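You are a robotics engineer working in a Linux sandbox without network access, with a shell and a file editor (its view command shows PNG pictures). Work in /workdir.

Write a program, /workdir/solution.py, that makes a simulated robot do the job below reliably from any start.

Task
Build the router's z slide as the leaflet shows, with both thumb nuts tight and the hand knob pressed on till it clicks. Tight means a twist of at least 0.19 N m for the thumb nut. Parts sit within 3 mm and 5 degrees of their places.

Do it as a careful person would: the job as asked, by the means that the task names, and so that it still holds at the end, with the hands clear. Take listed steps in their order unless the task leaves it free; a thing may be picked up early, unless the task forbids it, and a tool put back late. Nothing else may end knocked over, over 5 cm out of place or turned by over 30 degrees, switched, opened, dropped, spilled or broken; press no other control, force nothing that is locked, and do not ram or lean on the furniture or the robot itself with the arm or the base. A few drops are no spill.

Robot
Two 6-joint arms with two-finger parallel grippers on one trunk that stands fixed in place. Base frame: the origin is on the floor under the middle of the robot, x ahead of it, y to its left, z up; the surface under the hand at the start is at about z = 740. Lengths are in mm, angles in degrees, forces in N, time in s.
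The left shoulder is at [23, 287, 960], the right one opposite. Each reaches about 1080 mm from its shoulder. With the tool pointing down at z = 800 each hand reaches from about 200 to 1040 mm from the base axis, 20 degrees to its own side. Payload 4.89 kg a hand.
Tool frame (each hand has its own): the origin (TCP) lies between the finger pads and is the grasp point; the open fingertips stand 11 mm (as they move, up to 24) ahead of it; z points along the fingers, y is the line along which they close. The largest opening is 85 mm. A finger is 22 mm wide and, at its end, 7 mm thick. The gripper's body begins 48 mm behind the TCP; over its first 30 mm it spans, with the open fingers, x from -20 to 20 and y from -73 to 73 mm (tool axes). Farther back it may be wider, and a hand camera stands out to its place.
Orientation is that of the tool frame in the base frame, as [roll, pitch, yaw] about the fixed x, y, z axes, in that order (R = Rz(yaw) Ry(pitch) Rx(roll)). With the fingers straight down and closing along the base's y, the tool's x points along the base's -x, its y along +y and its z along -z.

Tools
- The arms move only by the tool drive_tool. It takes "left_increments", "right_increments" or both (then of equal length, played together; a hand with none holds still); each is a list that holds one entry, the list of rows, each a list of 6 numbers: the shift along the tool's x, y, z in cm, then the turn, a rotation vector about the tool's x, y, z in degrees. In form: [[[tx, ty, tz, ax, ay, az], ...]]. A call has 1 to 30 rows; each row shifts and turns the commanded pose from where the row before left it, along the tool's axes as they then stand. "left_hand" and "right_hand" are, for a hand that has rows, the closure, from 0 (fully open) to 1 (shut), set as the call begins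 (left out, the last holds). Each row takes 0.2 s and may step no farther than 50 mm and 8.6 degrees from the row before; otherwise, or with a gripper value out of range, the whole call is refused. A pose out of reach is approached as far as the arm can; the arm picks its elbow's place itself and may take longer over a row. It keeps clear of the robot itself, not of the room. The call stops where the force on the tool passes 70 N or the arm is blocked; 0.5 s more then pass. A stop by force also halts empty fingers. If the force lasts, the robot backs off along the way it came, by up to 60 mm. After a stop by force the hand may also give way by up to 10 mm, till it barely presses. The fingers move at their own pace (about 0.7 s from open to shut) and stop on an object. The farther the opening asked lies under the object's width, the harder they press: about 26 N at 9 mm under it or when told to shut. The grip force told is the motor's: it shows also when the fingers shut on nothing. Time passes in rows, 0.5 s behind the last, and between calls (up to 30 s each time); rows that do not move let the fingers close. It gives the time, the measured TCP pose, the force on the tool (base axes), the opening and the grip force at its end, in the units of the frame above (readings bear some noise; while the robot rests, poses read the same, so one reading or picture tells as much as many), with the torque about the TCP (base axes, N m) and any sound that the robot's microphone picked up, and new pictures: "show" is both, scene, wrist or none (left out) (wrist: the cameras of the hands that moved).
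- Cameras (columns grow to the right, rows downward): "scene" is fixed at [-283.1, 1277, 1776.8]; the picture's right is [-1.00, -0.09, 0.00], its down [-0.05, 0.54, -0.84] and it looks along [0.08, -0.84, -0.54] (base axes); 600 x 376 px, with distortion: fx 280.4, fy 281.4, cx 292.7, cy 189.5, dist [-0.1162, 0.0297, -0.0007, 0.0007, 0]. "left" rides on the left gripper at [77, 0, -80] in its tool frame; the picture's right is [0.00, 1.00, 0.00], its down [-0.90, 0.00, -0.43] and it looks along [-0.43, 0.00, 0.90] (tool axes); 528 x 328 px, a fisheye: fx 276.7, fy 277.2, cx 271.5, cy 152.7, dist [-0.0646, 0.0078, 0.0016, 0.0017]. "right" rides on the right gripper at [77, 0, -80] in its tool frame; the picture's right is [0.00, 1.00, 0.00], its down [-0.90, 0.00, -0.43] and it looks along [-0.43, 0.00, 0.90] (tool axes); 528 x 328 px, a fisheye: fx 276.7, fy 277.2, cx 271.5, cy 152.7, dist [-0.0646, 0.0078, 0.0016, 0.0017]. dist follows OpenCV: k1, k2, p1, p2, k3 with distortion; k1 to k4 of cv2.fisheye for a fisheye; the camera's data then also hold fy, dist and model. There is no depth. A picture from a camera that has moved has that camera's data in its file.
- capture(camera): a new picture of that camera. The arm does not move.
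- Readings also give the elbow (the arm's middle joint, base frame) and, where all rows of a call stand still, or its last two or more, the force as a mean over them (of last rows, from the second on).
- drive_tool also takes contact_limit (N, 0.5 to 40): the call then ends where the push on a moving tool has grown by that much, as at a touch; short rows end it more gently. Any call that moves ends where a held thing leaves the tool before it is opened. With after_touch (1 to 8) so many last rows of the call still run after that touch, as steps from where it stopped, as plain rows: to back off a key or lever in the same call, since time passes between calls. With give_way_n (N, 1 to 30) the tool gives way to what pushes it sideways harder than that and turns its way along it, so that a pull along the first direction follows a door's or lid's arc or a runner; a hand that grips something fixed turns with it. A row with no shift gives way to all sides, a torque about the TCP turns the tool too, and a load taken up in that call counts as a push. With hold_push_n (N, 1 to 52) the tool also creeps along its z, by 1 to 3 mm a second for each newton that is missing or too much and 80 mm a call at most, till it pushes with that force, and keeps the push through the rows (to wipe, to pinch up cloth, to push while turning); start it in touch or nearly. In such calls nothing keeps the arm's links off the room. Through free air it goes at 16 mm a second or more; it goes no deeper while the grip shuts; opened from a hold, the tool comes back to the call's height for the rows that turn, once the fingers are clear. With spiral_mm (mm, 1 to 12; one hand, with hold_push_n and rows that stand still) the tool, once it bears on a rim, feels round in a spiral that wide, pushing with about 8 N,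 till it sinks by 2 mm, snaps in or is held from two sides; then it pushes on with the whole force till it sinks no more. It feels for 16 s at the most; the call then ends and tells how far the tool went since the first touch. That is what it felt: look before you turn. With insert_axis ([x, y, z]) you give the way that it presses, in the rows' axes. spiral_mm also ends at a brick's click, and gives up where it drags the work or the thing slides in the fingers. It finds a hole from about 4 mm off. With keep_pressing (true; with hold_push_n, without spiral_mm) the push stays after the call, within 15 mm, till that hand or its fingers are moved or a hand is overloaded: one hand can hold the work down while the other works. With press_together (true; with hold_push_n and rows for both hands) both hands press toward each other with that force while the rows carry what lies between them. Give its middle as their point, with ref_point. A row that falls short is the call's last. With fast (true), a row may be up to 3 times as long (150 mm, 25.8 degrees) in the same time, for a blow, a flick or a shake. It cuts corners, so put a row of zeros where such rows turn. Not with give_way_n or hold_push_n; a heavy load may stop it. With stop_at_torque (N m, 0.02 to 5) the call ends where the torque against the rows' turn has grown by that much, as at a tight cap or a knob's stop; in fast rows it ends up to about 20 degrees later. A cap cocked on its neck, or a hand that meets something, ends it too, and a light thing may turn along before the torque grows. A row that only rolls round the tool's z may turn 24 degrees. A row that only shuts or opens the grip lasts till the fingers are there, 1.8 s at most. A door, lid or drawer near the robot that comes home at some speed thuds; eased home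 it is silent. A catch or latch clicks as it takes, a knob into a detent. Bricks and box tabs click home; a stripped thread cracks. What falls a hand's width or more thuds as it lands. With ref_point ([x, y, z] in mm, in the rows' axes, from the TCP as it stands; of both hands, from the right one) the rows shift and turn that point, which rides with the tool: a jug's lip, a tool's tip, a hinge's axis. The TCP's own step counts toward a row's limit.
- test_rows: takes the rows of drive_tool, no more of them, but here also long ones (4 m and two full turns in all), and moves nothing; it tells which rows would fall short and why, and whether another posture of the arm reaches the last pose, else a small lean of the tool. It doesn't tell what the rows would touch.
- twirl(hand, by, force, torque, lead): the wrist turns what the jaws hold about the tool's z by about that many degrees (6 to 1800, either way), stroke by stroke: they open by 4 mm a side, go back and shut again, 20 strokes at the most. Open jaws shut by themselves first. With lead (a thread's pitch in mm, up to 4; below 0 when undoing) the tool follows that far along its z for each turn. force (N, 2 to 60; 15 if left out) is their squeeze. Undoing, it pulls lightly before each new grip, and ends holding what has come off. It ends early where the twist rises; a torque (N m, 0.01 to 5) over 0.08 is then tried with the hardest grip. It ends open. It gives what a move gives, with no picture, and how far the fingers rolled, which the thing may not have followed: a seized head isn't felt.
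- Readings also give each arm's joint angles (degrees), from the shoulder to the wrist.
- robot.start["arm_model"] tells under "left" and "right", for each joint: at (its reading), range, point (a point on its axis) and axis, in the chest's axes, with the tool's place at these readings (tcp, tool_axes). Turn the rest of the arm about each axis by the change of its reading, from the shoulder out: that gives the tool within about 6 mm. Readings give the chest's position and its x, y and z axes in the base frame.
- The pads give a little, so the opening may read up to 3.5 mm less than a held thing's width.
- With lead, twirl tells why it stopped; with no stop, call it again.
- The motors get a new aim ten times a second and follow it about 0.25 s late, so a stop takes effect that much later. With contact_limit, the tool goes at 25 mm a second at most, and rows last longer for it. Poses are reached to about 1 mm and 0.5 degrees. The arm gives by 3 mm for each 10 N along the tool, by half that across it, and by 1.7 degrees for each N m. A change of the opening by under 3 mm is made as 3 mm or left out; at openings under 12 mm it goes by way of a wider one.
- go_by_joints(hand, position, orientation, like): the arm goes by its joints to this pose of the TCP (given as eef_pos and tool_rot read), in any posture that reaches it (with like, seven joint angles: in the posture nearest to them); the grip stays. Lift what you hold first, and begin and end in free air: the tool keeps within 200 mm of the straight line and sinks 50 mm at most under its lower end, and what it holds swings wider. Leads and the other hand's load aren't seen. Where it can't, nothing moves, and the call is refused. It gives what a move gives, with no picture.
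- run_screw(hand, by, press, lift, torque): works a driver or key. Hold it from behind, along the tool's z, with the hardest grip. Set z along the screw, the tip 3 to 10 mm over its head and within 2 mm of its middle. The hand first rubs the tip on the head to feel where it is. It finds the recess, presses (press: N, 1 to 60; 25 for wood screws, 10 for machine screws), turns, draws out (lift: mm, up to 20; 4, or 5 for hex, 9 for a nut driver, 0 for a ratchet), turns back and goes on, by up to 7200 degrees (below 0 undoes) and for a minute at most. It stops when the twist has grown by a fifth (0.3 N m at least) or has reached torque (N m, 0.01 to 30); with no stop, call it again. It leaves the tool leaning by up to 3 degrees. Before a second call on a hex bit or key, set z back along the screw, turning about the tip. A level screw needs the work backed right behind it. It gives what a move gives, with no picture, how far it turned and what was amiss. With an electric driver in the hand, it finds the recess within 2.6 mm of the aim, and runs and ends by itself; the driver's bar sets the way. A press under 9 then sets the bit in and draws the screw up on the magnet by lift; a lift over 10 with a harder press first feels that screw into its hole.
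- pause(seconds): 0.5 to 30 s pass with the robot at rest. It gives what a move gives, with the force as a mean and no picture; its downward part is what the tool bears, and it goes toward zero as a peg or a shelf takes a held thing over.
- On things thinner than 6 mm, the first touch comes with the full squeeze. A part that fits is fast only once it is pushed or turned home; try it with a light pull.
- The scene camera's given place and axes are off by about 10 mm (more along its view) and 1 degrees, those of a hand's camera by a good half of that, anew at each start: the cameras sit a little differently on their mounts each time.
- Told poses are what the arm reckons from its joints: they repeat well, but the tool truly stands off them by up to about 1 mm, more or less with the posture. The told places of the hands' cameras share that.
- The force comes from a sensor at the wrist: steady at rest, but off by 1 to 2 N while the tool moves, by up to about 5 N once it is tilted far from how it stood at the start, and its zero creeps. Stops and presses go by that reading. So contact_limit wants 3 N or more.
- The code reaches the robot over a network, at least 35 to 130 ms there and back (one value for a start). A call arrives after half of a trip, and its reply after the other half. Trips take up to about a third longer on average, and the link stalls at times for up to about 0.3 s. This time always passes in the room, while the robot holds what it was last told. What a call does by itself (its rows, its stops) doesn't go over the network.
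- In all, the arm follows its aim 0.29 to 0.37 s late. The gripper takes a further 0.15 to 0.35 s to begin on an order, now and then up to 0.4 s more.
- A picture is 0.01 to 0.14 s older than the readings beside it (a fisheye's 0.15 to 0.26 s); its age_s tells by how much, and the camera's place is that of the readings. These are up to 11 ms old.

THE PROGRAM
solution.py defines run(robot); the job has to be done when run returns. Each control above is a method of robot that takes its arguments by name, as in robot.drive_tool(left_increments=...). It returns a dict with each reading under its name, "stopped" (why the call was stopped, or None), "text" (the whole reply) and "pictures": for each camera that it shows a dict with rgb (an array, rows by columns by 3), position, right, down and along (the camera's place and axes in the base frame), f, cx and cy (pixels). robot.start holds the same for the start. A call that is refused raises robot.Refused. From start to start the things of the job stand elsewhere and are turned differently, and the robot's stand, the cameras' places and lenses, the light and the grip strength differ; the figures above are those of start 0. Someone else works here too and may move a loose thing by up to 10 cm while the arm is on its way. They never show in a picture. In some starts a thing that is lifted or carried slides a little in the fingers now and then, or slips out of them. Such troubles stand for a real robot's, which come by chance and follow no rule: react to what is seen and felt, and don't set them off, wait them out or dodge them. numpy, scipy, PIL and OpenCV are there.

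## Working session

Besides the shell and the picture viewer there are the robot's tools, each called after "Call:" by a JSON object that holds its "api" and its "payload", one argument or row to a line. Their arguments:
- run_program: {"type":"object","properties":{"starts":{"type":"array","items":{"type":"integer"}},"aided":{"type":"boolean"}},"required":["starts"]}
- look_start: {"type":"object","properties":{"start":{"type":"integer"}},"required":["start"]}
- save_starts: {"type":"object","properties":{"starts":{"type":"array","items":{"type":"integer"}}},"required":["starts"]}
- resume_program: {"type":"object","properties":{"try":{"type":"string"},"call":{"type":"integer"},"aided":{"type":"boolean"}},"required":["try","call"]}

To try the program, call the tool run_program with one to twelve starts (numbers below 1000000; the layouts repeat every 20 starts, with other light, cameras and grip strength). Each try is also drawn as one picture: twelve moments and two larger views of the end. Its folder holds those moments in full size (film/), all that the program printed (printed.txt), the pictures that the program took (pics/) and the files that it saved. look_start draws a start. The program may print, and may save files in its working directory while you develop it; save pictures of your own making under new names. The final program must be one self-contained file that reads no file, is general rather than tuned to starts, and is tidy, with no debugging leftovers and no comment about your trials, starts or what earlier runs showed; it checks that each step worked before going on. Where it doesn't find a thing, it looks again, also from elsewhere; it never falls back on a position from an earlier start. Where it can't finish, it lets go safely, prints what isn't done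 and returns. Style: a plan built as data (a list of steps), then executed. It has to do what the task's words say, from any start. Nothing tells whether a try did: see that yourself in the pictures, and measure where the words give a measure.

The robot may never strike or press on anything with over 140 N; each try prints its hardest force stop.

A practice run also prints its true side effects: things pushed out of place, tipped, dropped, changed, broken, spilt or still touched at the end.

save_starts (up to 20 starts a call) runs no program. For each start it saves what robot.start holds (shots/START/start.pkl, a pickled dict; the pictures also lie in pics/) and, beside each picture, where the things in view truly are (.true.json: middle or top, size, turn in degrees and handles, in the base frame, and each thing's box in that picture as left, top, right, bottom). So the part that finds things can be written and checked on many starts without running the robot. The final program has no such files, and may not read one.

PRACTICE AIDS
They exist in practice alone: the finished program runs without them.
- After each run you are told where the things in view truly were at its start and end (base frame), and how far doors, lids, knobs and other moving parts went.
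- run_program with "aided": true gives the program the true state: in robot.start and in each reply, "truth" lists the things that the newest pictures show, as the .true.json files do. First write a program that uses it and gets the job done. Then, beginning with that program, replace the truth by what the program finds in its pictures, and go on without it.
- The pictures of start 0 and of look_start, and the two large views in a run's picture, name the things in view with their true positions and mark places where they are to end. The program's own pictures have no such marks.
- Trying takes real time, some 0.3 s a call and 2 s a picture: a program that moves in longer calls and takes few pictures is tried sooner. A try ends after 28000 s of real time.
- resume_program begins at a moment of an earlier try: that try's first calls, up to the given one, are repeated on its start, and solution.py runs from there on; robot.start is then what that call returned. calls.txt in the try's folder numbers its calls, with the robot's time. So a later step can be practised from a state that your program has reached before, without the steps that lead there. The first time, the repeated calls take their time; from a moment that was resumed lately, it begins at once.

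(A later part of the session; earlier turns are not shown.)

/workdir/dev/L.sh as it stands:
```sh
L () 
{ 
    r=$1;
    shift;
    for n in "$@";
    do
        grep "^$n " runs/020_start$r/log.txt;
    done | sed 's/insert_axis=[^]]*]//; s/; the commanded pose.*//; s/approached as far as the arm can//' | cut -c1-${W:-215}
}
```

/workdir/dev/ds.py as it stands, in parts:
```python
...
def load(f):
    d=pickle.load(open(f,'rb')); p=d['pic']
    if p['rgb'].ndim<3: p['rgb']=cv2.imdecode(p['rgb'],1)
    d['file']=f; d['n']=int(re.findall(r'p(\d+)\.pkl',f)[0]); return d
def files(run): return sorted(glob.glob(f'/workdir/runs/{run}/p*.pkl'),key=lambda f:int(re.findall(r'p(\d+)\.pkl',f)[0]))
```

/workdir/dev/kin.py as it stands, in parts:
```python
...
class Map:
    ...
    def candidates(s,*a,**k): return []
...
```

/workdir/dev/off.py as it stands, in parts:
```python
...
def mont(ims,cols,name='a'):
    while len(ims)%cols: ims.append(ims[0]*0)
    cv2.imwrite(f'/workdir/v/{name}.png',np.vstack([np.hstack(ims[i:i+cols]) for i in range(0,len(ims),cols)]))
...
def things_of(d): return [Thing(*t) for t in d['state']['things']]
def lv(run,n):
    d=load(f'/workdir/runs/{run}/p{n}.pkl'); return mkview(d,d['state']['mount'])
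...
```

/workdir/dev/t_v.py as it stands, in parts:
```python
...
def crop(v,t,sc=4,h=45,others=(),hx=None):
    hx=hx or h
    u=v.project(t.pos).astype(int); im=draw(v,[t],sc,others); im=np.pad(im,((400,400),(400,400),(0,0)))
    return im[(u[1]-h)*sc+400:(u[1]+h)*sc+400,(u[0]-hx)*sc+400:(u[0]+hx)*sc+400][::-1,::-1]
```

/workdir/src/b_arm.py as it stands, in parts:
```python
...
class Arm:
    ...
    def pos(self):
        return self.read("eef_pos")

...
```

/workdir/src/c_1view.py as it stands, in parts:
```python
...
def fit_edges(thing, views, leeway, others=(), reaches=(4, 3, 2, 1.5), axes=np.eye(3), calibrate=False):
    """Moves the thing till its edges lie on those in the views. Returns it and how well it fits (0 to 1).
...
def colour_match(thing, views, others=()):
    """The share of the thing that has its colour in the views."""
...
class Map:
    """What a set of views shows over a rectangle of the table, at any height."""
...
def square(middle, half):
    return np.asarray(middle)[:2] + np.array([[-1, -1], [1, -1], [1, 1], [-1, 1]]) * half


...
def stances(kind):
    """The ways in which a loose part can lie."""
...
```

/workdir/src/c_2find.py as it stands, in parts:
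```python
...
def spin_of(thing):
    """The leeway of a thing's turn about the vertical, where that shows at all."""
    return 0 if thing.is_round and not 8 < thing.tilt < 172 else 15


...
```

```bash
cd /workdir && source dev/L.sh; W=420 L 1 459 460 461 462 463 464 465 466 467; echo; W=330 L 3 494 495 496 540 541 542 543 544 545 546 547 548 549 552 553 554; grep -A12 '^521 ' runs/020_start3/log.txt | grep -v '^[0-9]' | cut -c1-400; awk '/^[0-9]/{n=$1;next} n>500&&n<680{print n,$0}' runs/020_start3/log.txt | cut -c1-200
```

```text
459 r drive contact_limit=6.0 d=[0.0,-0.0,14.5] n=11 -> t=1046.4 p=[594.9,-61.5,914.7] r=[180.0,0.2,180.0] f=[1.3,0.5,0.7] w=25.2 g=23.1 [nut [595,-62,893] -43/0] stopped in row 10 (right hand): TOUCH
460 r drive hand=0.61 d=[0.0,0.0,0.0] n=1 -> t=1047.8 p=[594.0,-61.3,914.5] r=[180.0,0.2,-179.9] f=[0.8,0.9,0.4] w=33.6 g=0.1 [nut [595,-62,893] -43/0] 
461 r twirl by=1800 lead=1.0 torque=0.3 -> t=1115.5 p=[595.4,-61.1,911.7] r=[-179.8,0.5,50.1] f=[1.2,0.9,-0.2] w=38.4 g=0.1 [nut [595,-62,891] 6/0] fingers rolled: 1030.0 strokes: 7
462 r twirl by=1800 lead=1.0 torque=0.3 -> t=1179.4 p=[595.0,-61.8,910.0] r=[-179.1,0.6,50.6] f=[0.1,0.6,-0.1] w=38.4 g=0.1 [nut [595,-62,888] -174/0] fingers rolled: 900.0 strokes: 6
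463 r twirl by=1800 lead=1.0 torque=0.3 -> t=1253.2 p=[594.9,-61.3,909.7] r=[179.6,0.7,-64.0] f=[0.5,0.7,0.2] w=38.9 g=0.0 [nut [595,-62,887] -77/0] fingers rolled: 446.0 strokes: 8 stopped: the twist at the wrist rose to the torque asked for
464 r drive d=[-0.2,0.1,-20.0] n=3 -> t=1254.5 p=[595.2,-61.3,929.8] r=[179.6,0.7,-64.0] f=[0.2,0.9,-0.2] w=38.9 g=0.1 [nut [595,-62,887] -77/0] 
465 r drive d=[0.0,0.0,0.0] n=29 -> t=1257.5 p=[594.1,-58.7,929.5] r=[179.8,0.5,17.5] f=[0.5,0.7,0.3] w=38.9 g=0.0 [nut [595,-62,887] -77/0] right hand out of reach,: row 11 (row 11: joint 6 at its end (1 is at the shoulder); short by 2.0 mm and 5.0 degrees)
466 r drive d=[-0.1,0.0,-8.4] n=2 -> t=1258.8 p=[594.0,-58.8,938.7] r=[179.8,0.5,17.4] f=[-0.1,0.5,0.3] w=38.9 g=0.1 [nut [595,-62,887] -77/0] 
467 r drive hand=0.0 d=[-12.6,-21.7,-1.4] n=29 -> t=1260.4 p=[593.4,-58.0,938.5] r=[179.8,0.5,17.4] f=[0.6,1.2,0.2] w=85.2 g=0.0 [nut [595,-62,887] -77/0] right hand out of reach,: row 1 (row 1: joint 6 at its end (1 is at the shoulder); short by 2.0 mm and 5.0 degrees)

494 l drive d=[0.0,0.0,-14.8] n=2 -> t=1314.8 p=[603.9,158.5,782.5] r=[-179.9,0.1,180.0] f=[0.4,-0.3,0.1] w=25.6 g=42.1 [nut [604,158,762] -129/0] 
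495 l drive d=[-189.8,-47.9,-152.0] n=20 -> t=1316.2 p=[651.7,146.3,783.0] r=[-180.0,0.0,180.0] f=[0.0,-0.3,0.4] w=0.0 g=33.8 [nut [663,150,748] -56/180] stopped in row 5 (left hand): the held thing left the tool
496 l drive hand=0.61 d=[0.0,0.0,0.0] n=1 -> t=1317.8 p=[651.4,146.2,782.9] r=[-179.9,0.0,180.0] f=[-0.4,0.1,0.6] w=32.8 g=0.1 [nut [663,150,748] -56/180] 
540 r drive hand=0.0 d=[-474.3,105.2,167.8] n=26 -> t=1413.5 p=[776.8,-25.0,1018.6] r=[180.0,38.5,-97.5] f=[1.3,1.6,-3.5] w=85.1 g=0.0 
541 r PIC look_at check_held new
542 l PIC check_held new put_in
543 r drive d=[475.0,-75.1,-180.5] n=26 -> t=1419.8 p=[419.4,-469.5,1020.5] r=[-179.9,-0.2,-180.0] f=[1.0,0.4,-0.6] w=85.1 g=0.1 
544 l drive d=[0.4,0.1,9.3] n=2 -> t=1421.5 p=[794.9,110.3,924.5] r=[-179.8,0.2,-97.6] f=[0.0,0.0,0.8] w=25.2 g=41.9 [nut [795,112,910] -53/179] 
545 l drive contact_limit=6.0 d=[0.2,0.1,14.5] n=11 -> t=1424.5 p=[794.6,110.0,910.4] r=[-179.8,0.2,-97.6] f=[0.1,-0.1,0.9] w=25.2 g=41.3 [nut [795,112,896] -53/179] 
546 l drive hand=0.61 d=[0.0,0.0,0.0] n=1 -> t=1425.9 p=[794.5,110.0,910.4] r=[-179.8,0.2,-97.6] f=[0.2,-0.1,0.9] w=33.1 g=0.1 [nut [795,112,888] -52/180] 
547 l twirl by=1800 lead=1.0 torque=0.3 -> t=1492.7 p=[795.1,111.7,910.7] r=[-179.8,-0.2,11.7] f=[0.1,0.0,0.5] w=38.0 g=0.1 [nut [796,112,888] -124/180] fingers rolled: 1150.0 strokes: 7
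548 l twirl by=1800 lead=1.0 torque=0.3 -> t=1540.4 p=[793.9,111.4,915.8] r=[-180.0,-0.1,-168.6] f=[0.0,-0.4,0.7] w=13.7 g=42.1 [nut [795,112,888] -125/177] fingers rolled: 360.0 strokes: 3 stopped: the grip shut on nothing
549 l twirl by=1800 lead=1.0 torque=0.3 -> t=1604.0 p=[795.3,111.3,916.4] r=[-178.8,0.1,10.9] f=[0.0,-0.1,0.2] w=21.6 g=0.1 [nut [796,112,888] -124/180] fingers rolled: 1080.0 strokes: 7
552 l twirl by=1800 lead=1.0 torque=0.3 -> t=1686.7 p=[795.3,109.5,919.1] r=[178.0,-0.1,-169.2] f=[-0.1,-0.1,0.6] w=0.0 g=33.6 [nut [795,112,887] 57/180] fingers rolled: 0.0 strokes: 0 stopped: the jaws are shut,and hold nothing
553 l drive d=[0.0,0.3,-20.0] n=3 -> t=1688.0 p=[795.2,110.1,939.0] r=[179.9,-0.1,-169.2] f=[-0.2,0.2,0.2] w=0.0 g=33.8 [nut [795,112,888] 57/180] 
554 l drive d=[0.0,0.0,0.0] n=10 -> t=1690.7 p=[795.1,110.0,939.0] r=[179.8,0.0,-97.4] f=[-0.2,-0.1,0.3] w=0.0 g=33.6 [nut [795,112,888] 57/180] 
  ok EXAM 0.47 nut [662.6 147.7 742.8] T4/180 err [-0.4 -2.3 -5.2]
  ok MOVE left pick [662.8 147.6 763.3  82.5   0. ] gap 38 place [794.4 109.9 913.5  82.5   0.4] final True cost 4.0
503   SEAT 0.72 dz -145.5 None
520   ok SURVEY 15 parts: knob[640,-142,750]T0 nut[663,149,744]T2 spacer[646,48,745]T0 doubt knob knob
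530   ok EXAM 0.47 nut [662.6 147.7 742.8] T4/180 err [-0.4 -2.3 -5.2]
530   ok MOVE left pick [662.8 147.6 763.3  82.5   0. ] gap 38 place [794.4 109.9 913.5  82.5   0.4] final True cost 4.0
533   ok CONF q 0.52 shift [ 0.3  0.1 -0. ] nut [662.9 147.8 742.8] T4/180 err [-0.1 -2.2 -5.2]
543   ok HELD [-0.3  0.  -0.2] m 0.43 nut [795.3 110.5 913.8] T0/179 err [ 0.3 -1.5 -5.2]
545   ok WORK True calls 1 left -7.0
554 second thumb nut: the nut does not get tight
556   ok SEAT 0.49 dz -8.3 nut [793.5 109.9 884.7] T0/180 err [-1.5 -2.1 -3.3]
567 second thumb nut: the nut does not get tight
571   ok SEAT 0.49 dz -8.3 nut [793.8 109.6 884.7] T0/180 err [-2.2 -2.4 -3.3]
582 second thumb nut: the nut does not get tight
586   ok SEAT 0.46 dz -8.3 nut [793.5 110.1 884.7] T0/180 err [-1.5 -1.9 -3.3]
597 second thumb nut: the nut does not get tight
601   ok SEAT 0.43 dz -8.4 nut [793.2 110.1 884.6] T0/180 err [-1.8 -1.9 -3.4]
612 second thumb nut: the nut does not get tight
620   SEAT 0.43 dz -8.4 None
637   ok SURVEY 15 parts: knob[640,-143,750]T0 nut[632,120,753]T90 spacer[646,47,745]T0 doubt knob knob
647   ok EXAM 0.47 nut [631.9 119.8 753. ] T90/90 err [-0.1 -2.2  0. ]
647   MOVE left pick [ 619.6  105.5  762.4 -130.7  -60. ] gap 38 place [594.9 160.  766.3   0.   30. ] final False cost 10.8
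650   ok CONF q 0.65 shift [0.2 0.8 0. ] nut [632.  120.6 753. ] T90/90 err [ 0.  -1.4  0. ]
668   ok EXAM 0.66 nut [602.5 158.5 747.5] T0/0 err [-0.5 -1.5 -0.5]
668   ok MOVE left pick [602.5 158.5 767.9   0.    0. ] gap 38 place [794.4 110.1 913.4   0.    0. ] final True cost 3.2
671   ok CONF q 0.77 shift [ 0.1 -0.2  0. ] nut [602.6 158.3 747.5] T0/0 err [-0.4 -1.7 -0.5]
676 second thumb nut: stopped in row 5 (left hand): the held thing left the tool
```

```bash
cd /workdir && cat > /tmp/a.py <<'E'
import pickle,glob,numpy as np,re
s=pickle.load(open('shots/0/start.pkl','rb'))
for j in s['arm_model']['right']['joints'] if 'joints' in s['arm_model']['right'] else s['arm_model']['right'].items(): print(j)
for run in ('020_start1',):
  for f in sorted(glob.glob(f'runs/{run}/p*.pkl'),key=lambda f:int(re.findall(r'p(\d+)\.pkl',f)[0]))[-14:]:
    d=pickle.load(open(f,'rb')); r=d['read']; k=d['side']
    print(f[-8:],k,r[k+'_eef_pos'],r[k+'_tool_rot'],r[k+'_joint angles'])
E
python3 /tmp/a.py; ls runs/020_start1 | head -5; sed -n 460,468p runs/020_start1/calls.txt | cut -c1-200
```

```text
('at', [-2.14, 5.61, 0.0, 89.28, 94.89, 90.0, -2.0])
('range', [[-170.0, 170.0], [-95.0, 112.0], [0.0, 0.0], [2.0, 164.0], [-66.0, 273.0], [-170.0, 170.0], [-175.0, 175.0]])
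('point', [[60.0, -420.0, 0.0], [65.2, -282.1, 0.0], [65.2, -282.1, 0.0], [101.8, -414.6, 423.0], [492.1, -429.1, 389.6], [496.8, -302.2, 389.6], [596.8, -306.0, 289.6]])
('axis', [[0.0, 0.0, 1.0], [0.0373, 0.9993, 0.0], [0.0, 0.0, 0.0], [0.0373, 0.9993, 0.0], [-0.0373, -0.9993, 0.0], [-0.9993, 0.0373, 0.0], [0.0, 0.0, -1.0]])
('slides', [False, False, False, False, False, False, False])
('tcp', [596.8, -306.0, 147.5])
('tool_axes', [[-1.0, 0.0024, 0.0], [0.0024, 1.0, 0.0], [0.0, 0.0, -1.0]])
p401.pkl left [553.8, -15.2, 964.5] [-179.8, 19.6, -159.8] [35.5, 22.4, 0.0, 94.9, 128.8, 106.0, 54.1]
p405.pkl right [590.4, -172.2, 816.7] [-179.8, 2.6, -130.1] [11.2, 26.6, 0.0, 110.0, 138.8, 88.6, -38.7]
p408.pkl right [615.0, -176.2, 811.5] [179.9, -17.5, 180.0] [9.7, 35.8, 0.0, 90.6, 109.1, 87.0, 9.3]
p411.pkl right [590.3, -179.9, 816.7] [-179.9, 2.7, 129.9] [12.1, 26.9, 0.0, 109.2, 137.3, 92.5, 62.2]
p414.pkl right [589.4, -177.7, 808.7] [179.9, 0.1, 142.3] [11.3, 27.7, 0.0, 109.1, 136.9, 90.0, 49.0]
p422.pkl left [486.9, 82.6, 1028.6] [179.8, 38.2, 142.3] [18.8, -4.1, 0.0, 129.1, 161.7, 78.6, -15.0]
p423.pkl right [595.3, -0.1, 943.6] [-179.9, -0.3, 142.7] [26.7, 28.7, 0.0, 83.3, 111.8, 89.8, 63.9]
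p435.pkl right [555.7, -13.7, 969.6] [-179.8, 19.5, -160.0] [28.5, 16.4, 0.0, 104.8, 140.5, 93.1, 8.0]
p438.pkl right [434.8, -126.5, 815.5] [-179.8, 2.3, -130.2] [21.2, 15.6, 0.0, 128.1, 145.8, 89.1, -28.6]
p441.pkl right [459.6, -130.2, 809.5] [179.9, -17.5, -180.0] [17.5, 23.3, 0.0, 112.5, 119.1, 84.7, 16.7]
p444.pkl right [435.0, -133.1, 815.1] [180.0, 2.6, 130.0] [22.3, 15.9, 0.0, 127.1, 143.8, 92.5, 72.2]
p447.pkl right [432.4, -129.8, 808.3] [-179.8, -0.3, -180.0] [21.4, 16.7, 0.0, 127.0, 143.4, 90.1, 21.4]
p455.pkl left [457.4, -61.2, 1022.0] [-179.9, 38.3, -179.7] [48.5, 14.0, 0.0, 107.9, 149.4, 117.7, 41.8]
p456.pkl right [594.2, -61.0, 935.6] [179.9, 0.2, 180.0] [21.9, 24.4, 0.0, 91.3, 115.9, 90.0, 21.9]
calls.txt
film
film.png
log.txt
p103.pkl
460 1047.8 s drive_tool
461 1115.5 s twirl
462 1179.4 s twirl
463 1253.2 s twirl
464 1254.5 s drive_tool
465 1257.5 s drive_tool
466 1258.8 s drive_tool
467 1260.4 s drive_tool
468 1261.4 s drive_tool
```

```bash
cd /workdir && source dev/L.sh; W=260 L 8 83 84 85 86; grep -B1 -A1 'MOVE' runs/020_start8/log.txt | grep -v '^[0-9]' | grep -v '^--' | cut -c1-170; grep 'CAL\|SURVEY' runs/020_start8/log.txt | cut -c1-500; echo; W=400 L 1 385;  W=400 L 2 505; W=400 L 3 366; W=400 L 0 62
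```

```text
83 r drive hand=1.0 d=[0.0,0.0,0.0] n=1 -> t=197.7 p=[788.6,-159.8,780.7] r=[-180.0,0.1,90.0] f=[0.3,0.3,1.4] w=21.8 g=37.4 [bearing [790,-160,760] -90/1] 
84 r drive d=[0.0,0.0,-19.9] n=3 -> t=199.1 p=[788.7,-159.8,800.4] r=[-180.0,0.1,90.0] f=[-0.6,0.7,0.2] w=21.8 g=38.1 [bearing [790,-160,779] -90/1] 
85 r drive d=[115.4,-80.2,-25.3] n=24 -> t=204.7 p=[742.8,1.1,825.3] r=[-179.9,0.4,52.8] f=[-1.1,0.7,0.3] w=0.0 g=28.2 [bearing [745,0,773] -124/0] stopped in row 24 (right hand): the held thing left the tool
86 r drive hand=0.66 d=[0.0,0.0,0.0] n=1 -> t=206.3 p=[742.8,1.1,825.4] r=[-179.9,0.4,52.8] f=[-0.8,0.3,0.3] w=28.9 g=0.0 [bearing [745,0,773] -124/0] 
  ok SURVEY 15 parts: screw[793,215,816]T0 rod[794,160,809]T0 rod[793,271,810]T1 carriage[621,89,754]T0 bridge[656,221,747]T0 knob[651,-43,750]T0 bush[604,-240,758]T0 bus
  ok MOVE left pick [620.8  88.9 778.5   0.1   0. ] gap 48 place [743.4  -0.3 822.5  90.   -0. ] final True cost 4.0
  ok MOVE right pick [ 788.1 -159.2  781.4    0.     0. ] gap 34 place [743.1   0.6 900.4   0.    0. ] final True cost 3.7
  MOVE left pick [ 817.3   12.6  769.2 -165.     8. ] gap 38 place [540.1  30.  769.2   0.    8. ] final False cost 10.3
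  ok EXAM 0.75 nut [813.9  12.4 747.5] T0/0 err [-2.1  0.4 -0.5]
  MOVE left pick [813.9  12.4 767.9   0.    0. ] gap 38 place [543.4 -90.  767.9   0.    0. ] final False cost 4.1
  ok MOVE right pick [651.  -43.  769.3   0.    0. ] gap 50 place [743.1   0.6 922.3   0.   -0. ] final True cost 3.5
STEP lower bearing
  ok EXAM 0.72 bearing [ 788.7 -159.1  758.7] T3/0 err [-1.3  0.9 -1.3]
  ok MOVE right pick [ 788.8 -159.1  780.6  -90.     0. ] gap 34 place [ 743.2    0.7  794.5 -127.5    0.4] final True cost 4.8
  ok CAL left [  1.3   2.  -15.4   0.3   0.8   0.2] base [743.4  -0.3 740. ] q 0.78
  ok CAL right [ 3.8 -1.  -7.8  0.3  0.3  0.6] base [743.1   0.6 740. ] q 0.72
  ok SURVEY 15 parts: screw[793,215,816]T0 rod[794,160,809]T0 rod[793,271,810]T1 carriage[621,89,754]T0 bridge[656,221,747]T0 knob[651,-43,750]T0 bush[604,-240,758]T0 bush[888,-142,757]T0 nut[544,21,748]T0 nut[814,12,748]T0 bearing[788,-159,759]T0 bearing[739,-196,752]T0 spacer[631,-136,745]T0 buffer[622,-174,745]T0 buffer[561,-241,745]T0 doubt rod rod rod carriage bridge bush bush nut nut

385 r drive hand=0.0 d=[53.6,518.2,-18.5] n=24 -> t=887.9 p=[480.7,32.2,1020.6] r=[-179.8,38.3,160.2] f=[0.9,0.7,0.7] w=85.2 g=0.1 right hand out of reach,: row 23 (row 23: the arm would meet the other arm; short by 7.0 mm and 0.0 degrees)
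505 r drive hand=0.0 d=[-38.9,533.9,11.7] n=25 -> t=1125.6 p=[579.8,23.4,1021.4] r=[180.0,38.4,159.9] f=[2.3,0.3,1.3] w=85.3 g=0.1 right hand out of reach,: row 23 (row 23: the arm would meet the other arm; short by 6.0 mm and 0.0 degrees)
366 r drive hand=0.0 d=[-161.0,590.3,41.1] n=28 -> t=860.1 p=[668.1,55.5,1021.8] r=[179.8,36.1,161.2] f=[-0.6,3.6,-0.1] w=85.1 g=0.0 right hand out of reach,: row 26 (row 26: the arm would meet the other arm; short by 24.0 mm and 2.0 degrees)
62 l drive hand=0.0 d=[-148.4,-549.9,128.6] n=28 -> t=148.4 p=[648.6,-7.7,929.6] r=[179.9,35.2,-161.5] f=[0.0,-0.5,-2.4] w=85.2 g=0.0 left hand out of reach,: row 25 (row 25: the arm would meet the other arm; short by 9.0 mm and 1.0 degrees)
```

```bash
cd /workdir && cat dev/t_v.py; cat dev/ds.py; cat > dev/t_ex.py <<'E'
# t_ex.py RUN LASTCALL : the views of the examine that ended at this call
from off import *
from t_v import *
def exam_views(run,n):
    V=[]
    for f in reversed(files(run)):
        k=int(re.findall(r'p(\d+)\.pkl',f)[0])
        if k>n: continue
        d=pickle.load(open(f,'rb'))
        if 'examine' not in d['by'] or (V and last-k>6) or len(V)==3: break
        V.append(lv(run,k)); last=k
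    return V[::-1]
E
cd dev && cat > /tmp/b.py <<'E'
import sys; sys.path.insert(0,'/workdir/dev')
from t_ex import *
V=exam_views('020_start3',530); T=things_of(V[0].d); lead=[t for t in T if t.kind=='nut' and not t.fitted][0]; others=[t for t in T if t is not lead]
plan=Map(V,others,lead.pos[:2],(58,58),1)
G=sum(plan.candidates(stances('nut'),square(lead.pos,18),1,least=.15),[])
ims=[]
for g in G:
    t,q=fit_edges(g,V,[4,4,.1,0,0,spin_of(g)],others,(6,4,3,2,1.5)); print(g.pos,g.tilt,t.pos,round(q,2),colour_match(t,V,others))
    if g.tilt>170: ims+=[crop(v,[t],t.pos) for v in V]
V2=exam_views('020_start0',229); x=[t for t in V2[0].d['truth'] if t['name']=='guide rod']; print(x)
ims+=[cv2.resize(v.rgb.astype(np.uint8)[40:300,130:410,::-1],ims[0].shape[1::-1]) for v in V2]
mont(ims,3)
E
OMP_NUM_THREADS=1 python3 /tmp/b.py
```

```text
exec(open('/workdir/dev/off.py').read())
def crop(v,t,sc=4,h=45,others=(),hx=None):
    hx=hx or h
    u=v.project(t.pos).astype(int); im=draw(v,[t],sc,others); im=np.pad(im,((400,400),(400,400),(0,0)))
    return im[(u[1]-h)*sc+400:(u[1]+h)*sc+400,(u[0]-hx)*sc+400:(u[0]+hx)*sc+400][::-1,::-1]
import pickle,glob,cv2,numpy as np,re
def load(f):
    d=pickle.load(open(f,'rb')); p=d['pic']
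    if p['rgb'].ndim<3: p['rgb']=cv2.imdecode(p['rgb'],1)
    d['file']=f; d['n']=int(re.findall(r'p(\d+)\.pkl',f)[0]); return d
def files(run): return sorted(glob.glob(f'/workdir/runs/{run}/p*.pkl'),key=lambda f:int(re.findall(r'p(\d+)\.pkl',f)[0]))
[660.69 147.58 747.5 ] 0.0 [661.47 147.63 747.5 ] 0.33 0.8620689655172413
[662.69 147.58 747.5 ] 180.0 [662.3  147.77 747.49] 0.46 0.6931034482758621Traceback (most recent call last):
  File "/tmp/b.py", line 9, in <module>
    if g.tilt>170: ims+=[crop(v,[t],t.pos) for v in V]
                         ~~~~^^^^^^^^^^^^^
  File "/workdir/dev/t_v.py", line 4, in crop
    u=v.project(t.pos).astype(int); im=draw(v,[t],sc,others); im=np.pad(im,((400,400),(400,400),(0,0)))
                ^^^^^
AttributeError: 'list' object has no attribute 'pos'. Did you mean: 'pop'?
```

```bash
cd /workdir/dev && sed -i 's/crop(v,\[t\],t.pos)/crop(v,t)/' /tmp/b.py && OMP_NUM_THREADS=1 python3 /tmp/b.py
```

```text
[660.69 147.58 747.5 ] 0.0 [661.47 147.63 747.5 ] 0.33 0.8620689655172413
[662.69 147.58 747.5 ] 180.0 [662.3  147.77 747.49] 0.46 0.6931034482758621
[656.69 144.58 753.  ] 89.99999999999999 [657.3  144.63 753.  ] 0.24 0.8862068965517241
[656.69 150.58 753.  ] 89.99999999999999 [657.58 151.33 753.  ] 0.23 0.8379310344827586
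[{'name': 'guide rod', 'centre': [723.0, -6.0, 753.0], 'size': [10.0, 10.0, 122.0], 'yaw': 5.0, 'tilt': 98, 'foot_top_z': [739.0, 767.0]}, {'name': 'guide rod', 'centre': [795.0, -34.0, 817.0], 'size': [10.0, 10.0, 122.0], 'yaw': -158.0, 'tilt': 0, 'foot_top_z': [756.0, 878.0]}]
```

View /workdir/v/a.png

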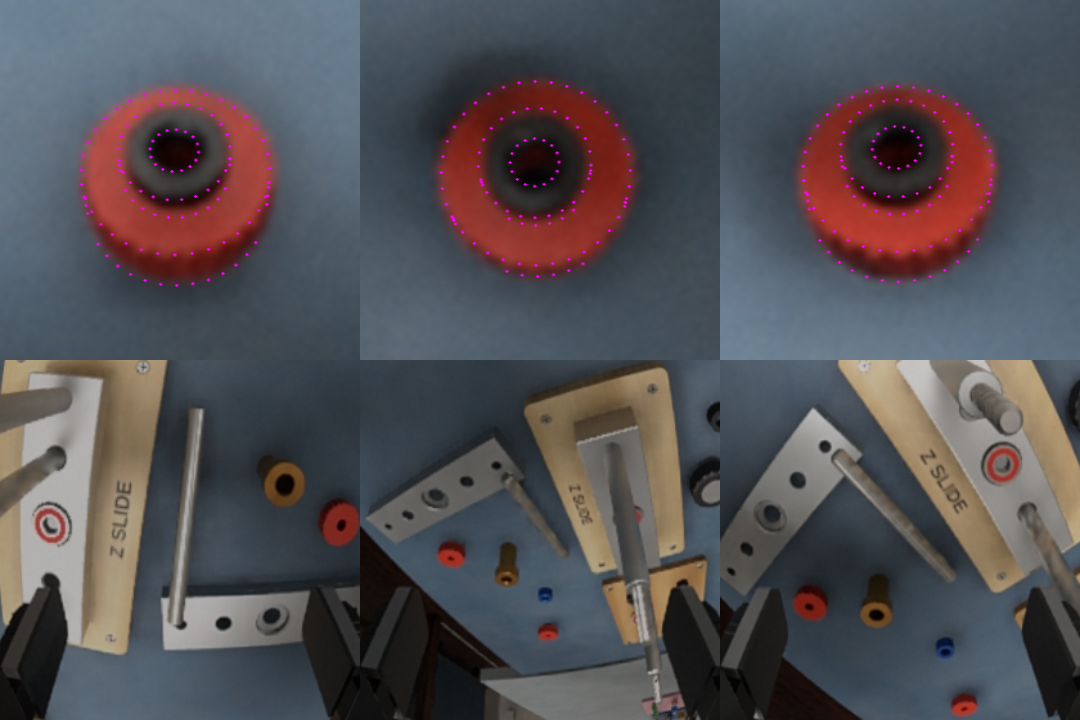

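```bash
cd /workdir && source dev/L.sh; awk '/^[0-9]/{n=$1;next} n>=60&&n<125{print n,$0}' runs/020_start10/log.txt | cut -c1-170 | grep -v SURVEY; W=230 L 10 74 75 76 77; W=230 L 10 235 236 237 246 247 248 249 250 251 252 253;  awk '/^[0-9]/{n=$1;next} n>=205&&n<262{print n,$0}' runs/020_start10/log.txt | cut -c1-170 
```

```text
63 STEP lower bearing
71   ok EXAM 0.68 bearing [890.3 -60.7 759.6] T0/0 err [ 0.3 -0.7 -0.4]
71   ok MOVE right pick [880.7 -60.7 783.9   0.   24. ] gap 34 place [843.7  89.7 796.9  82.5  24. ] final True cost 20.2
74   ok CONF q 0.62 shift [-0.  -0.1  0. ] bearing [890.3 -60.8 759.6] T0/0 err [ 0.3 -0.8 -0.4]
77 lower bearing: the jaws do not hold the bearing
89   SEAT 0.68 dz -12.9 None
118   ok EXAM 0.79 bearing [ 855.7 -105.8  752. ] T3/0 err [-0.3 -0.8  0. ]
118   ok MOVE left pick [ 848.1 -102.6  774.7  -22.5    8. ] gap 28 place [839.9 103.9 795.6 -52.5   5.2] final True cost 16.1
123   ok CONF q 0.62 shift [-0.9 -0.9 -0. ] bearing [ 854.8 -106.7  752. ] T3/0 err [-1.2 -1.7  0. ]
74 r PIC confirm new take
75 r drive d=[3.3,-0.1,7.4] n=2 -> t=172.6 p=[880.9,-60.5,811.5] r=[179.9,24.0,180.0] f=[-0.7,0.0,1.4] w=34.6 g=0.1 [bearing [890,-60,760] -90/0] 
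76 r drive contact_limit=7 d=[11.1,-0.1,24.9] n=8 -> t=175.0 p=[880.7,-60.8,784.9] r=[179.8,24.0,180.0] f=[-1.1,0.3,1.5] w=34.6 g=0.1 [bearing [890,-60,760] -90/0] 
77 r drive hand=1.0 d=[0.0,0.0,0.0] n=1 -> t=176.3 p=[880.2,-60.3,788.7] r=[179.8,24.0,180.0] f=[-3.8,0.6,7.7] w=0.0 g=16.9 [bearing [891,-60,760] -90/2] 
235 l drive contact_limit=7 d=[-0.1,0.0,34.1] n=10 -> t=522.4 p=[844.5,132.0,878.5] r=[179.9,-0.3,-112.5] f=[0.1,-0.6,1.6] w=22.1 g=0.1 [rod [845,134,817] -158/0] 
236 l drive hand=1.0 d=[0.0,0.0,0.0] n=1 -> t=523.7 p=[844.5,132.0,878.6] r=[179.9,-0.3,-112.5] f=[0.4,-0.6,1.8] w=9.9 g=27.1 [rod [845,134,817] -158/0] 
237 l drive d=[0.0,0.0,-52.2] n=5 -> t=525.5 p=[844.6,131.8,931.0] r=[179.9,-0.3,-112.5] f=[0.5,0.0,-0.1] w=9.9 g=25.8 [rod [845,134,869] -158/0] 
246 l drive hold_push_n=10 spiral_mm=5  d=[0.0,0.0,0.0] n=1 -> t=566.5 p=[844.4,123.3,893.9] r=[-180.0,3.2,-112.5] f=[0.1,0.2,6.3] w=9.6 g=26.2 [rod [847,130,835] -146/5] the left tool went since the first touch: [1.0,-5.5,-2.1]
247 l drive contact_limit=6.0 d=[0.9,0.0,16.5] n=13 -> t=567.9 p=[844.3,123.0,893.9] r=[-180.0,3.3,-112.5] f=[0.3,-0.5,1.8] w=9.6 g=26.7 [rod [847,130,835] -145/6] stopped in row 4 (left hand): TOUCH
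248 l drive hold_push_n=10 spiral_mm=5  d=[0.0,0.0,0.0] n=1 -> t=585.0 p=[839.7,120.3,883.7] r=[179.8,2.7,-112.6] f=[0.6,0.0,1.7] w=9.9 g=26.2 [rod [842,127,826] -144/7] the left tool went since the first touch: [-4.7,-3.1,-10.3] 
249 l drive hand=0.8 d=[0.0,0.0,0.0] n=1 -> t=587.0 p=[839.7,120.3,883.8] r=[179.8,2.7,-112.6] f=[0.6,-0.3,1.3] w=16.6 g=0.0 [rod [845,134,817] -146/0] 
250 l drive d=[-1.6,0.0,-35.0] n=4 -> t=588.6 p=[839.7,120.2,918.8] r=[179.8,2.7,-112.6] f=[0.7,0.1,0.8] w=16.6 g=0.1 
251 l drive hand=1.0 d=[-11.7,0.4,0.6] n=2 -> t=589.7 p=[843.6,131.2,918.7] r=[179.8,2.7,-112.6] f=[0.5,-0.6,1.3] w=0.0 g=21.5 
252 l drive hand=1.0 d=[0.0,0.0,0.0] n=1 -> t=590.6 p=[843.6,131.1,918.8] r=[179.8,2.7,-112.6] f=[0.6,-0.8,1.0] w=0.0 g=21.9 
253 l drive contact_limit=6 d=[0.9,-0.1,21.5] n=23 -> t=595.5 p=[844.6,131.4,901.6] r=[-179.8,2.7,-112.6] f=[0.5,-0.9,1.9] w=0.0 g=21.3 [rod [845,134,817] -146/0] stopped in row 21 (left hand): TOUCH
209   HELD [-1.  -0.6 17.3] m 0.54 rod [844.  131.  831.7] T0/0 err [  0.   -1.  -16.3]
211   ok WORK True calls 1 left -10.0
217   ok PRESS rod 0.0
221   ok SEAT 0.62 dz 6.8 rod [844.6 132.2 823.8] T0/0 err [-0.4 -1.8  6.8]
221 second guide rod: the rod is not seen in its place
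223   ok SEAT 0.61 dz 6.8 rod [844.6 132.2 823.8] T0/0 err [-0.4 -1.8  6.8]
230   EXAM 0.42 rod [844.5 132.5 823.8] T0/0 err [-0.5 -1.5  6.8]
230   ok MOVE left pick [844.5 132.5 878.7  67.5   0. ] gap 22 place [844.3 132.3 871.9  67.5  -0. ] final True cost 3.9
233   ok CONF q 0.54 shift [-0.2 -0.5 -0. ] rod [844.2 132.  823.8] T0/0 err [-0.8 -2.   6.8]
243   HELD [-0.1  0.1  8.7] m 0.55 rod [844.1 132.1 839.6] T3/0 err [-0.9 -1.9 -2.4]
248   WORK True calls 4 left -3.7
254   ok PRESS rod -0.5
258   ok SEAT 0.63 dz 6.7 rod [844.7 132.1 823.7] T0/0 err [-0.3 -1.9  6.7]
258 second guide rod: the rod is not seen in its place
260   ok SEAT 0.64 dz 7.0 rod [844.7 132.1 824. ] T0/0 err [-0.3 -1.9  7. ]
```

```bash
cd /workdir && cp -r src old/src_ctx4
cat runs/019*/log.txt runs/020*/log.txt runs/016*/log.txt | grep 'drive contact_limit=6.0' | sed -n 's/.* w=\([0-9.]*\) g=\([0-9.]*\) \[\([a-z]*\).*/\3 \1/p' | sort | awk '{k=$1; if(!(k in mn)||$2<mn[k])mn[k]=$2; if($2>mx[k])mx[k]=$2; n[k]++} END{for(k in n)print k,n[k],mn[k],mx[k]}'; cat dev/kin.py | head -120; cat dev/kin2.py; cat kin.sh
```

```text
spacer 5 15.6 15.9
rod 157 9.6 22.1
nut 20 25.1 33.7
buffer 201 17.6 20.2
carriage 33 35.9 36.1
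bush 52 9.9 22.1
bearing 22 21.1 22.1
knob 17 37.4 38.1
bridge 16 40.0 40.1
screw 25 7.9 8.2
"""Kinematic dry run: fake robot, true places."""
import sys,json,pickle,time,traceback
exec(compile(''.join(open(f'/workdir/src/{n}.py').read() for n in ('a_data','b_arm','c_1view','c_2find','d_job')),'src','exec'))
np.set_printoptions(suppress=True, precision=0, linewidth=200)
NAMES = {'ball bearing': 'bearing', 'guide rod': 'rod', 'rubber buffer': 'buffer', 'carriage': 'carriage', 'flanged bush': 'bush', 'lead screw': 'screw', 'top bridge': 'bridge', 'thumb nut': 'nut', 'spacer': 'spacer', 'hand knob': 'knob'}
OUT=[]
def say(*a): OUT.append(' '.join(map(str,a)))
class Fake:
    Refused=KeyError
    def __init__(s,n):
        s.start=pickle.load(open(f'/workdir/shots/{n}/start.pkl','rb')); s.r={k:v for k,v in s.start.items() if k.startswith(('left','right'))}; s.n=0; s.job=None
    def drive_tool(s,**k):
        side='left' if 'left_increments' in k else 'right'; r=s.r=dict(s.r); s.n+=1
        p=np.array(r[side+'_eef_pos'],float); R=Rotation.from_euler('xyz',r[side+'_tool_rot'],degrees=True).as_matrix()
        arm=s.job.bench.arms[side=='right']; yaw=arm.pose[3]; bad=None
        for row in k[side+'_increments'][0]:
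            p=p+R@np.array(row[:3])*10; R=R@Rotation.from_rotvec(row[3:],degrees=True).as_matrix()
            yaw+=(heading(R[:,1])-90-yaw+180)%360-180; a=R[:,2]@about_z(yaw); pose=np.r_[p,yaw,np.degrees(np.arctan2(a[0],-a[2]))]
            if not arm.reaches(pose): bad=pose
        if bad is not None:
            f=sys._getframe(3); say('  REACH',side,bad,f.f_code.co_name,f.f_back.f_code.co_name,f.f_back.f_back.f_code.co_name)
        r[side+'_eef_pos']=p; r[side+'_tool_rot']=Rotation.from_matrix(R).as_euler('xyz',degrees=True); r[side+'_joint angles']=[0,0,0,0,0,0,yaw]
        if side+'_hand' in k: r[side+'_grip_width']=max(85*(1-k[side+'_hand']),0)
        r['text']=''; r['stopped']=None; return r
def layout(n):
    T={}
    for c in ['left','right','scene']:
        for t in json.load(open(f'/workdir/shots/{n}/pics/000_{c}.true.json'))['things']: T[(t['name'],tuple(t['centre']))]=t
    T=list(T.values()); P=[]
    for t in T:
        if t['name'] in NAMES: P.append(Thing(NAMES[t['name']],np.array(t['centre']),about_z(t['yaw'])))
    rack=[p.pos for p in P if p.kind=='screw'] or [np.mean([p.pos for p in P if p.kind=='rod'],0)]
    rack=np.r_[rack[0][:2],TABLE]; b=rack-[50,215,0]; I=np.eye(3)
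    leaf=[t for t in T if t['name']=='slide leaflet']
    lp=np.r_[leaf[0]['centre'][0]-96,leaf[0]['centre'][1],TABLE] if leaf else np.r_[max([b[0]+165]+[p.points[:,0].max()+20 for p in P if abs(p.pos[1]-b[1])<240 and p.pos[2]<800]),b[1],TABLE]
    F=dict(base=Thing('base',b,I),rack=Thing('rack',rack,I),board=Thing('board',b+[15,-215,0],I),leaflet=Thing('leaflet',lp,I))
    for kind,c in (Counter(s.part for s in PLAN)-Counter(p.kind for p in P)).items():
        for i in range(c):
            if kind in HEIGHT_IN_RACK: P.append(in_rack(kind,F['rack'],0 if kind=='screw' else [y for y in (-55,55) if all(np.linalg.norm(p.pos[:2]-rack[:2]-[0,y])>5 for p in P)][0]))
            else:
                t=resting(kind); t.pos+=b+[-200+45*len(P)%130,330,0]; P.append(t)
    return F,P
class V:
    def __init__(s,arm): s.eye=arm.pos+arm.rot@CAMERA_AT; s.pose=arm.pose; s.arm=arm; s.blind=np.zeros((2,2),bool); s.tool=arm.pos,arm.rot
Arm.look=lambda s:V(s)
def sees(v,t,others): P=t.points[::3]; return 1-hidden(P[P[:,2]>t.pos[2]-20],v.eye,near(t,others)).mean()
_la=Eyes.look_at; LOOKS=[]
def la(s,arm,target,*a,**k):
    r=_la(s,arm,target,*a,**k); LOOKS.extend(r); return r
Eyes.look_at=la
class Map:
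    def __init__(s,*a): pass
    def candidates(s,*a,**k): return []
def settle(guess,views,others,thorough=False):
    vis=[sees(v,guess,others) for v in views]
    if sum(x>.6 for x in vis)<2: say('  VIEWS',guess.kind,guess.pos,np.round(100*np.array(vis)),[v.pose for v in views])
    return Sighting(.7*(max(vis)>.5),guess)
def in_jaws(held,own,beside,others):
    t=held.carried_by(*own.tool)
    if not beside or not t.is_long and sees(beside[0],t,others)<.25: say('  WATCH',held.kind,own.pose,[(v.pose,round(sees(v,t,others),1)) for v in beside])
    return held
Eyes.confirm=lambda *a:None
Eyes.survey=lambda s:say('  SURVEY')
def over_seat(s,step):
    LOOKS.clear(); arm=s.arm_for(seated(step,s.bench.fixtures['base']).pos); _os(s,step)
    t=seated(step,arm.base); vis=[sees(v,t,s.bench.things()) for v in LOOKS]
    if len(vis)<2: say('  SEATVIEWS',step.name,vis)
    if step.then=='tighten': t.pos[2]-=NUT_RUN
    return t
_os=Eyes.over_seat; Eyes.over_seat=over_seat; colour_match=lambda *a:0
Job.holds=staticmethod(lambda arm:True)
_press=Job.press
def press(s,*a): _press(s,*a); a[0].link.heard='snap'; return 0
Job.press=press
def tighten(s,arm,part): part.pos[2]-=NUT_RUN; arm.rise(14); s.tamp(arm,part)
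Job.tighten=tighten
_best=Chooser.best
def best(s):
    m=_best(s)
    if sys._getframe(1).f_code.co_name=='make_room': return m
    if not m: say('  NO MOVE',s.part.kind,s.part.pos,round(s.part.tilt),round(heading(s.part.rot[:,2])),'grasps',len(s.grasps))
    elif not m.final or abs(m.place[4])>10 or VERB: say('  MOVE' if s.step else '  SHIFT',s.part.kind,m.arm.side,m.pick,m.place,m.aside,m.final,round(m.cost))
    return m
Chooser.best=best; VERB=0
_go=Bench.go
def go(s,arm,goal,*a):
    try: _go(s,arm,goal,*a)
    except Mishap:
        f=sys._getframe(1); say('  NOWAY',arm.side,arm.pose,goal,f.f_code.co_name,f.f_back.f_code.co_name,f.f_back.f_back.f_code.co_name); raise
Bench.go=go
_sd=Job.set_down
def sd(s,arm,place):
    _sd(s,arm,place); t=s.bench.parts[-1]; t.pos[2]+=TABLE-t.points[:,2].min()
Job.set_down=sd
def make(n):
    r=Fake(n); j=r.job=Job(r); j.bench.fixtures,j.bench.parts=layout(n)
    for a in j.bench.arms: a.base=j.bench.fixtures['base']
    j.eyes.get_bearings=lambda p:[j.eyes.look_round(a,TOUR+CALIBRATION) for a in j.bench.arms]
    return j
print_=print; print=say
if __name__=='__main__':
    for n in map(int,sys.argv[1:]):
        OUT.clear(); t=time.time(); j=make(n)
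        try: j.run()
        except Exception: say(traceback.format_exc())
        print_('==',n,j.bench.fixtures['base'].pos[:2],j.robot.n,'calls',round(time.time()-t),'s'); print_(''.join(o.replace('array','')+'\n' for o in list(dict.fromkeys(OUT))[:5] if 'is built' not in o and 'no way' not in o),end='')
__name__='x'; exec(open('/workdir/dev/kin.py').read()); VERB=1
import os
KINDS=os.environ.get('K','rod screw bush buffer nut knob spacer bearing').split(); SHOW=int(os.environ.get('SHOW',0))
for n in map(int,sys.argv[1:]):
    rng=np.random.default_rng(n); line=f'{n}:'
    for kind in KINDS:
        j=make(n); b=j.bench; base=b.fixtures['base']; step=[s for s in PLAN if s.part==kind][-1]
        for a in b.arms: b.park(a)
        for s in PLAN[:PLAN.index(step)+1]:
            b.parts.remove([p for p in b.loose_parts if p.kind==s.part][0])
            if s is not step: t=seated(s,base); t.fitted=True; b.parts.append(t)
        R=Relief(b.things(),2)
        while 1:
            t=resting(kind,rng.uniform(0,360),180 if kind in('bush','nut','knob') and rng.random()<.5 else TILT_WHEN_LYING.get(kind,90))
            t.pos+=base.pos+[rng.uniform(-200,120),rng.uniform(-200,260),0]
            c=np.round(np.vstack([t.points,np.linspace(t.at([0,0,-t.half_height]),t.at([0,0,t.half_height]))])[:,:2]-Relief.CORNER).astype(int); h=R.map[c[:,0],c[:,1]]
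            if np.ptp(h)<1 and h[0]<760: t.pos[2]+=h[0]-TABLE; break
        b.parts.append(t); OUT.clear(); desc=f"{kind} {t.pos-base.pos} T{t.tilt:.0f} H{heading(t.rot[:,2]):.0f}"
        try: j.bring(step); res=sum('MOVE' in o or 'SHIFT' in o for o in OUT); line+=f' {kind} {res}'
        except Mishap as m: line+=f' FAIL({desc} {"G"+[o for o in OUT if "NO" in o][-1].split()[-1] if any("NO" in o for o in OUT) else "loop"})'; res=9
        if SHOW and res>=SHOW: print_(n,desc); print_('\n'.join(list(dict.fromkeys(OUT))[:5]))
    print_(line)
#!/bin/bash
export OMP_NUM_THREADS=1; cd /workdir
python3 ${1:-dev/kin.py} 0 1 2 3 4 5 6 7 8 9 > /tmp/a 2>&1 & python3 ${1:-dev/kin.py} 10 11 12 13 14 15 16 17 18 19 > /tmp/b 2>&1; wait; cat /tmp/a /tmp/b | tr -s ' ' | sed 's/\. / /g; s/\.]/]/g' | cut -c1-260
```

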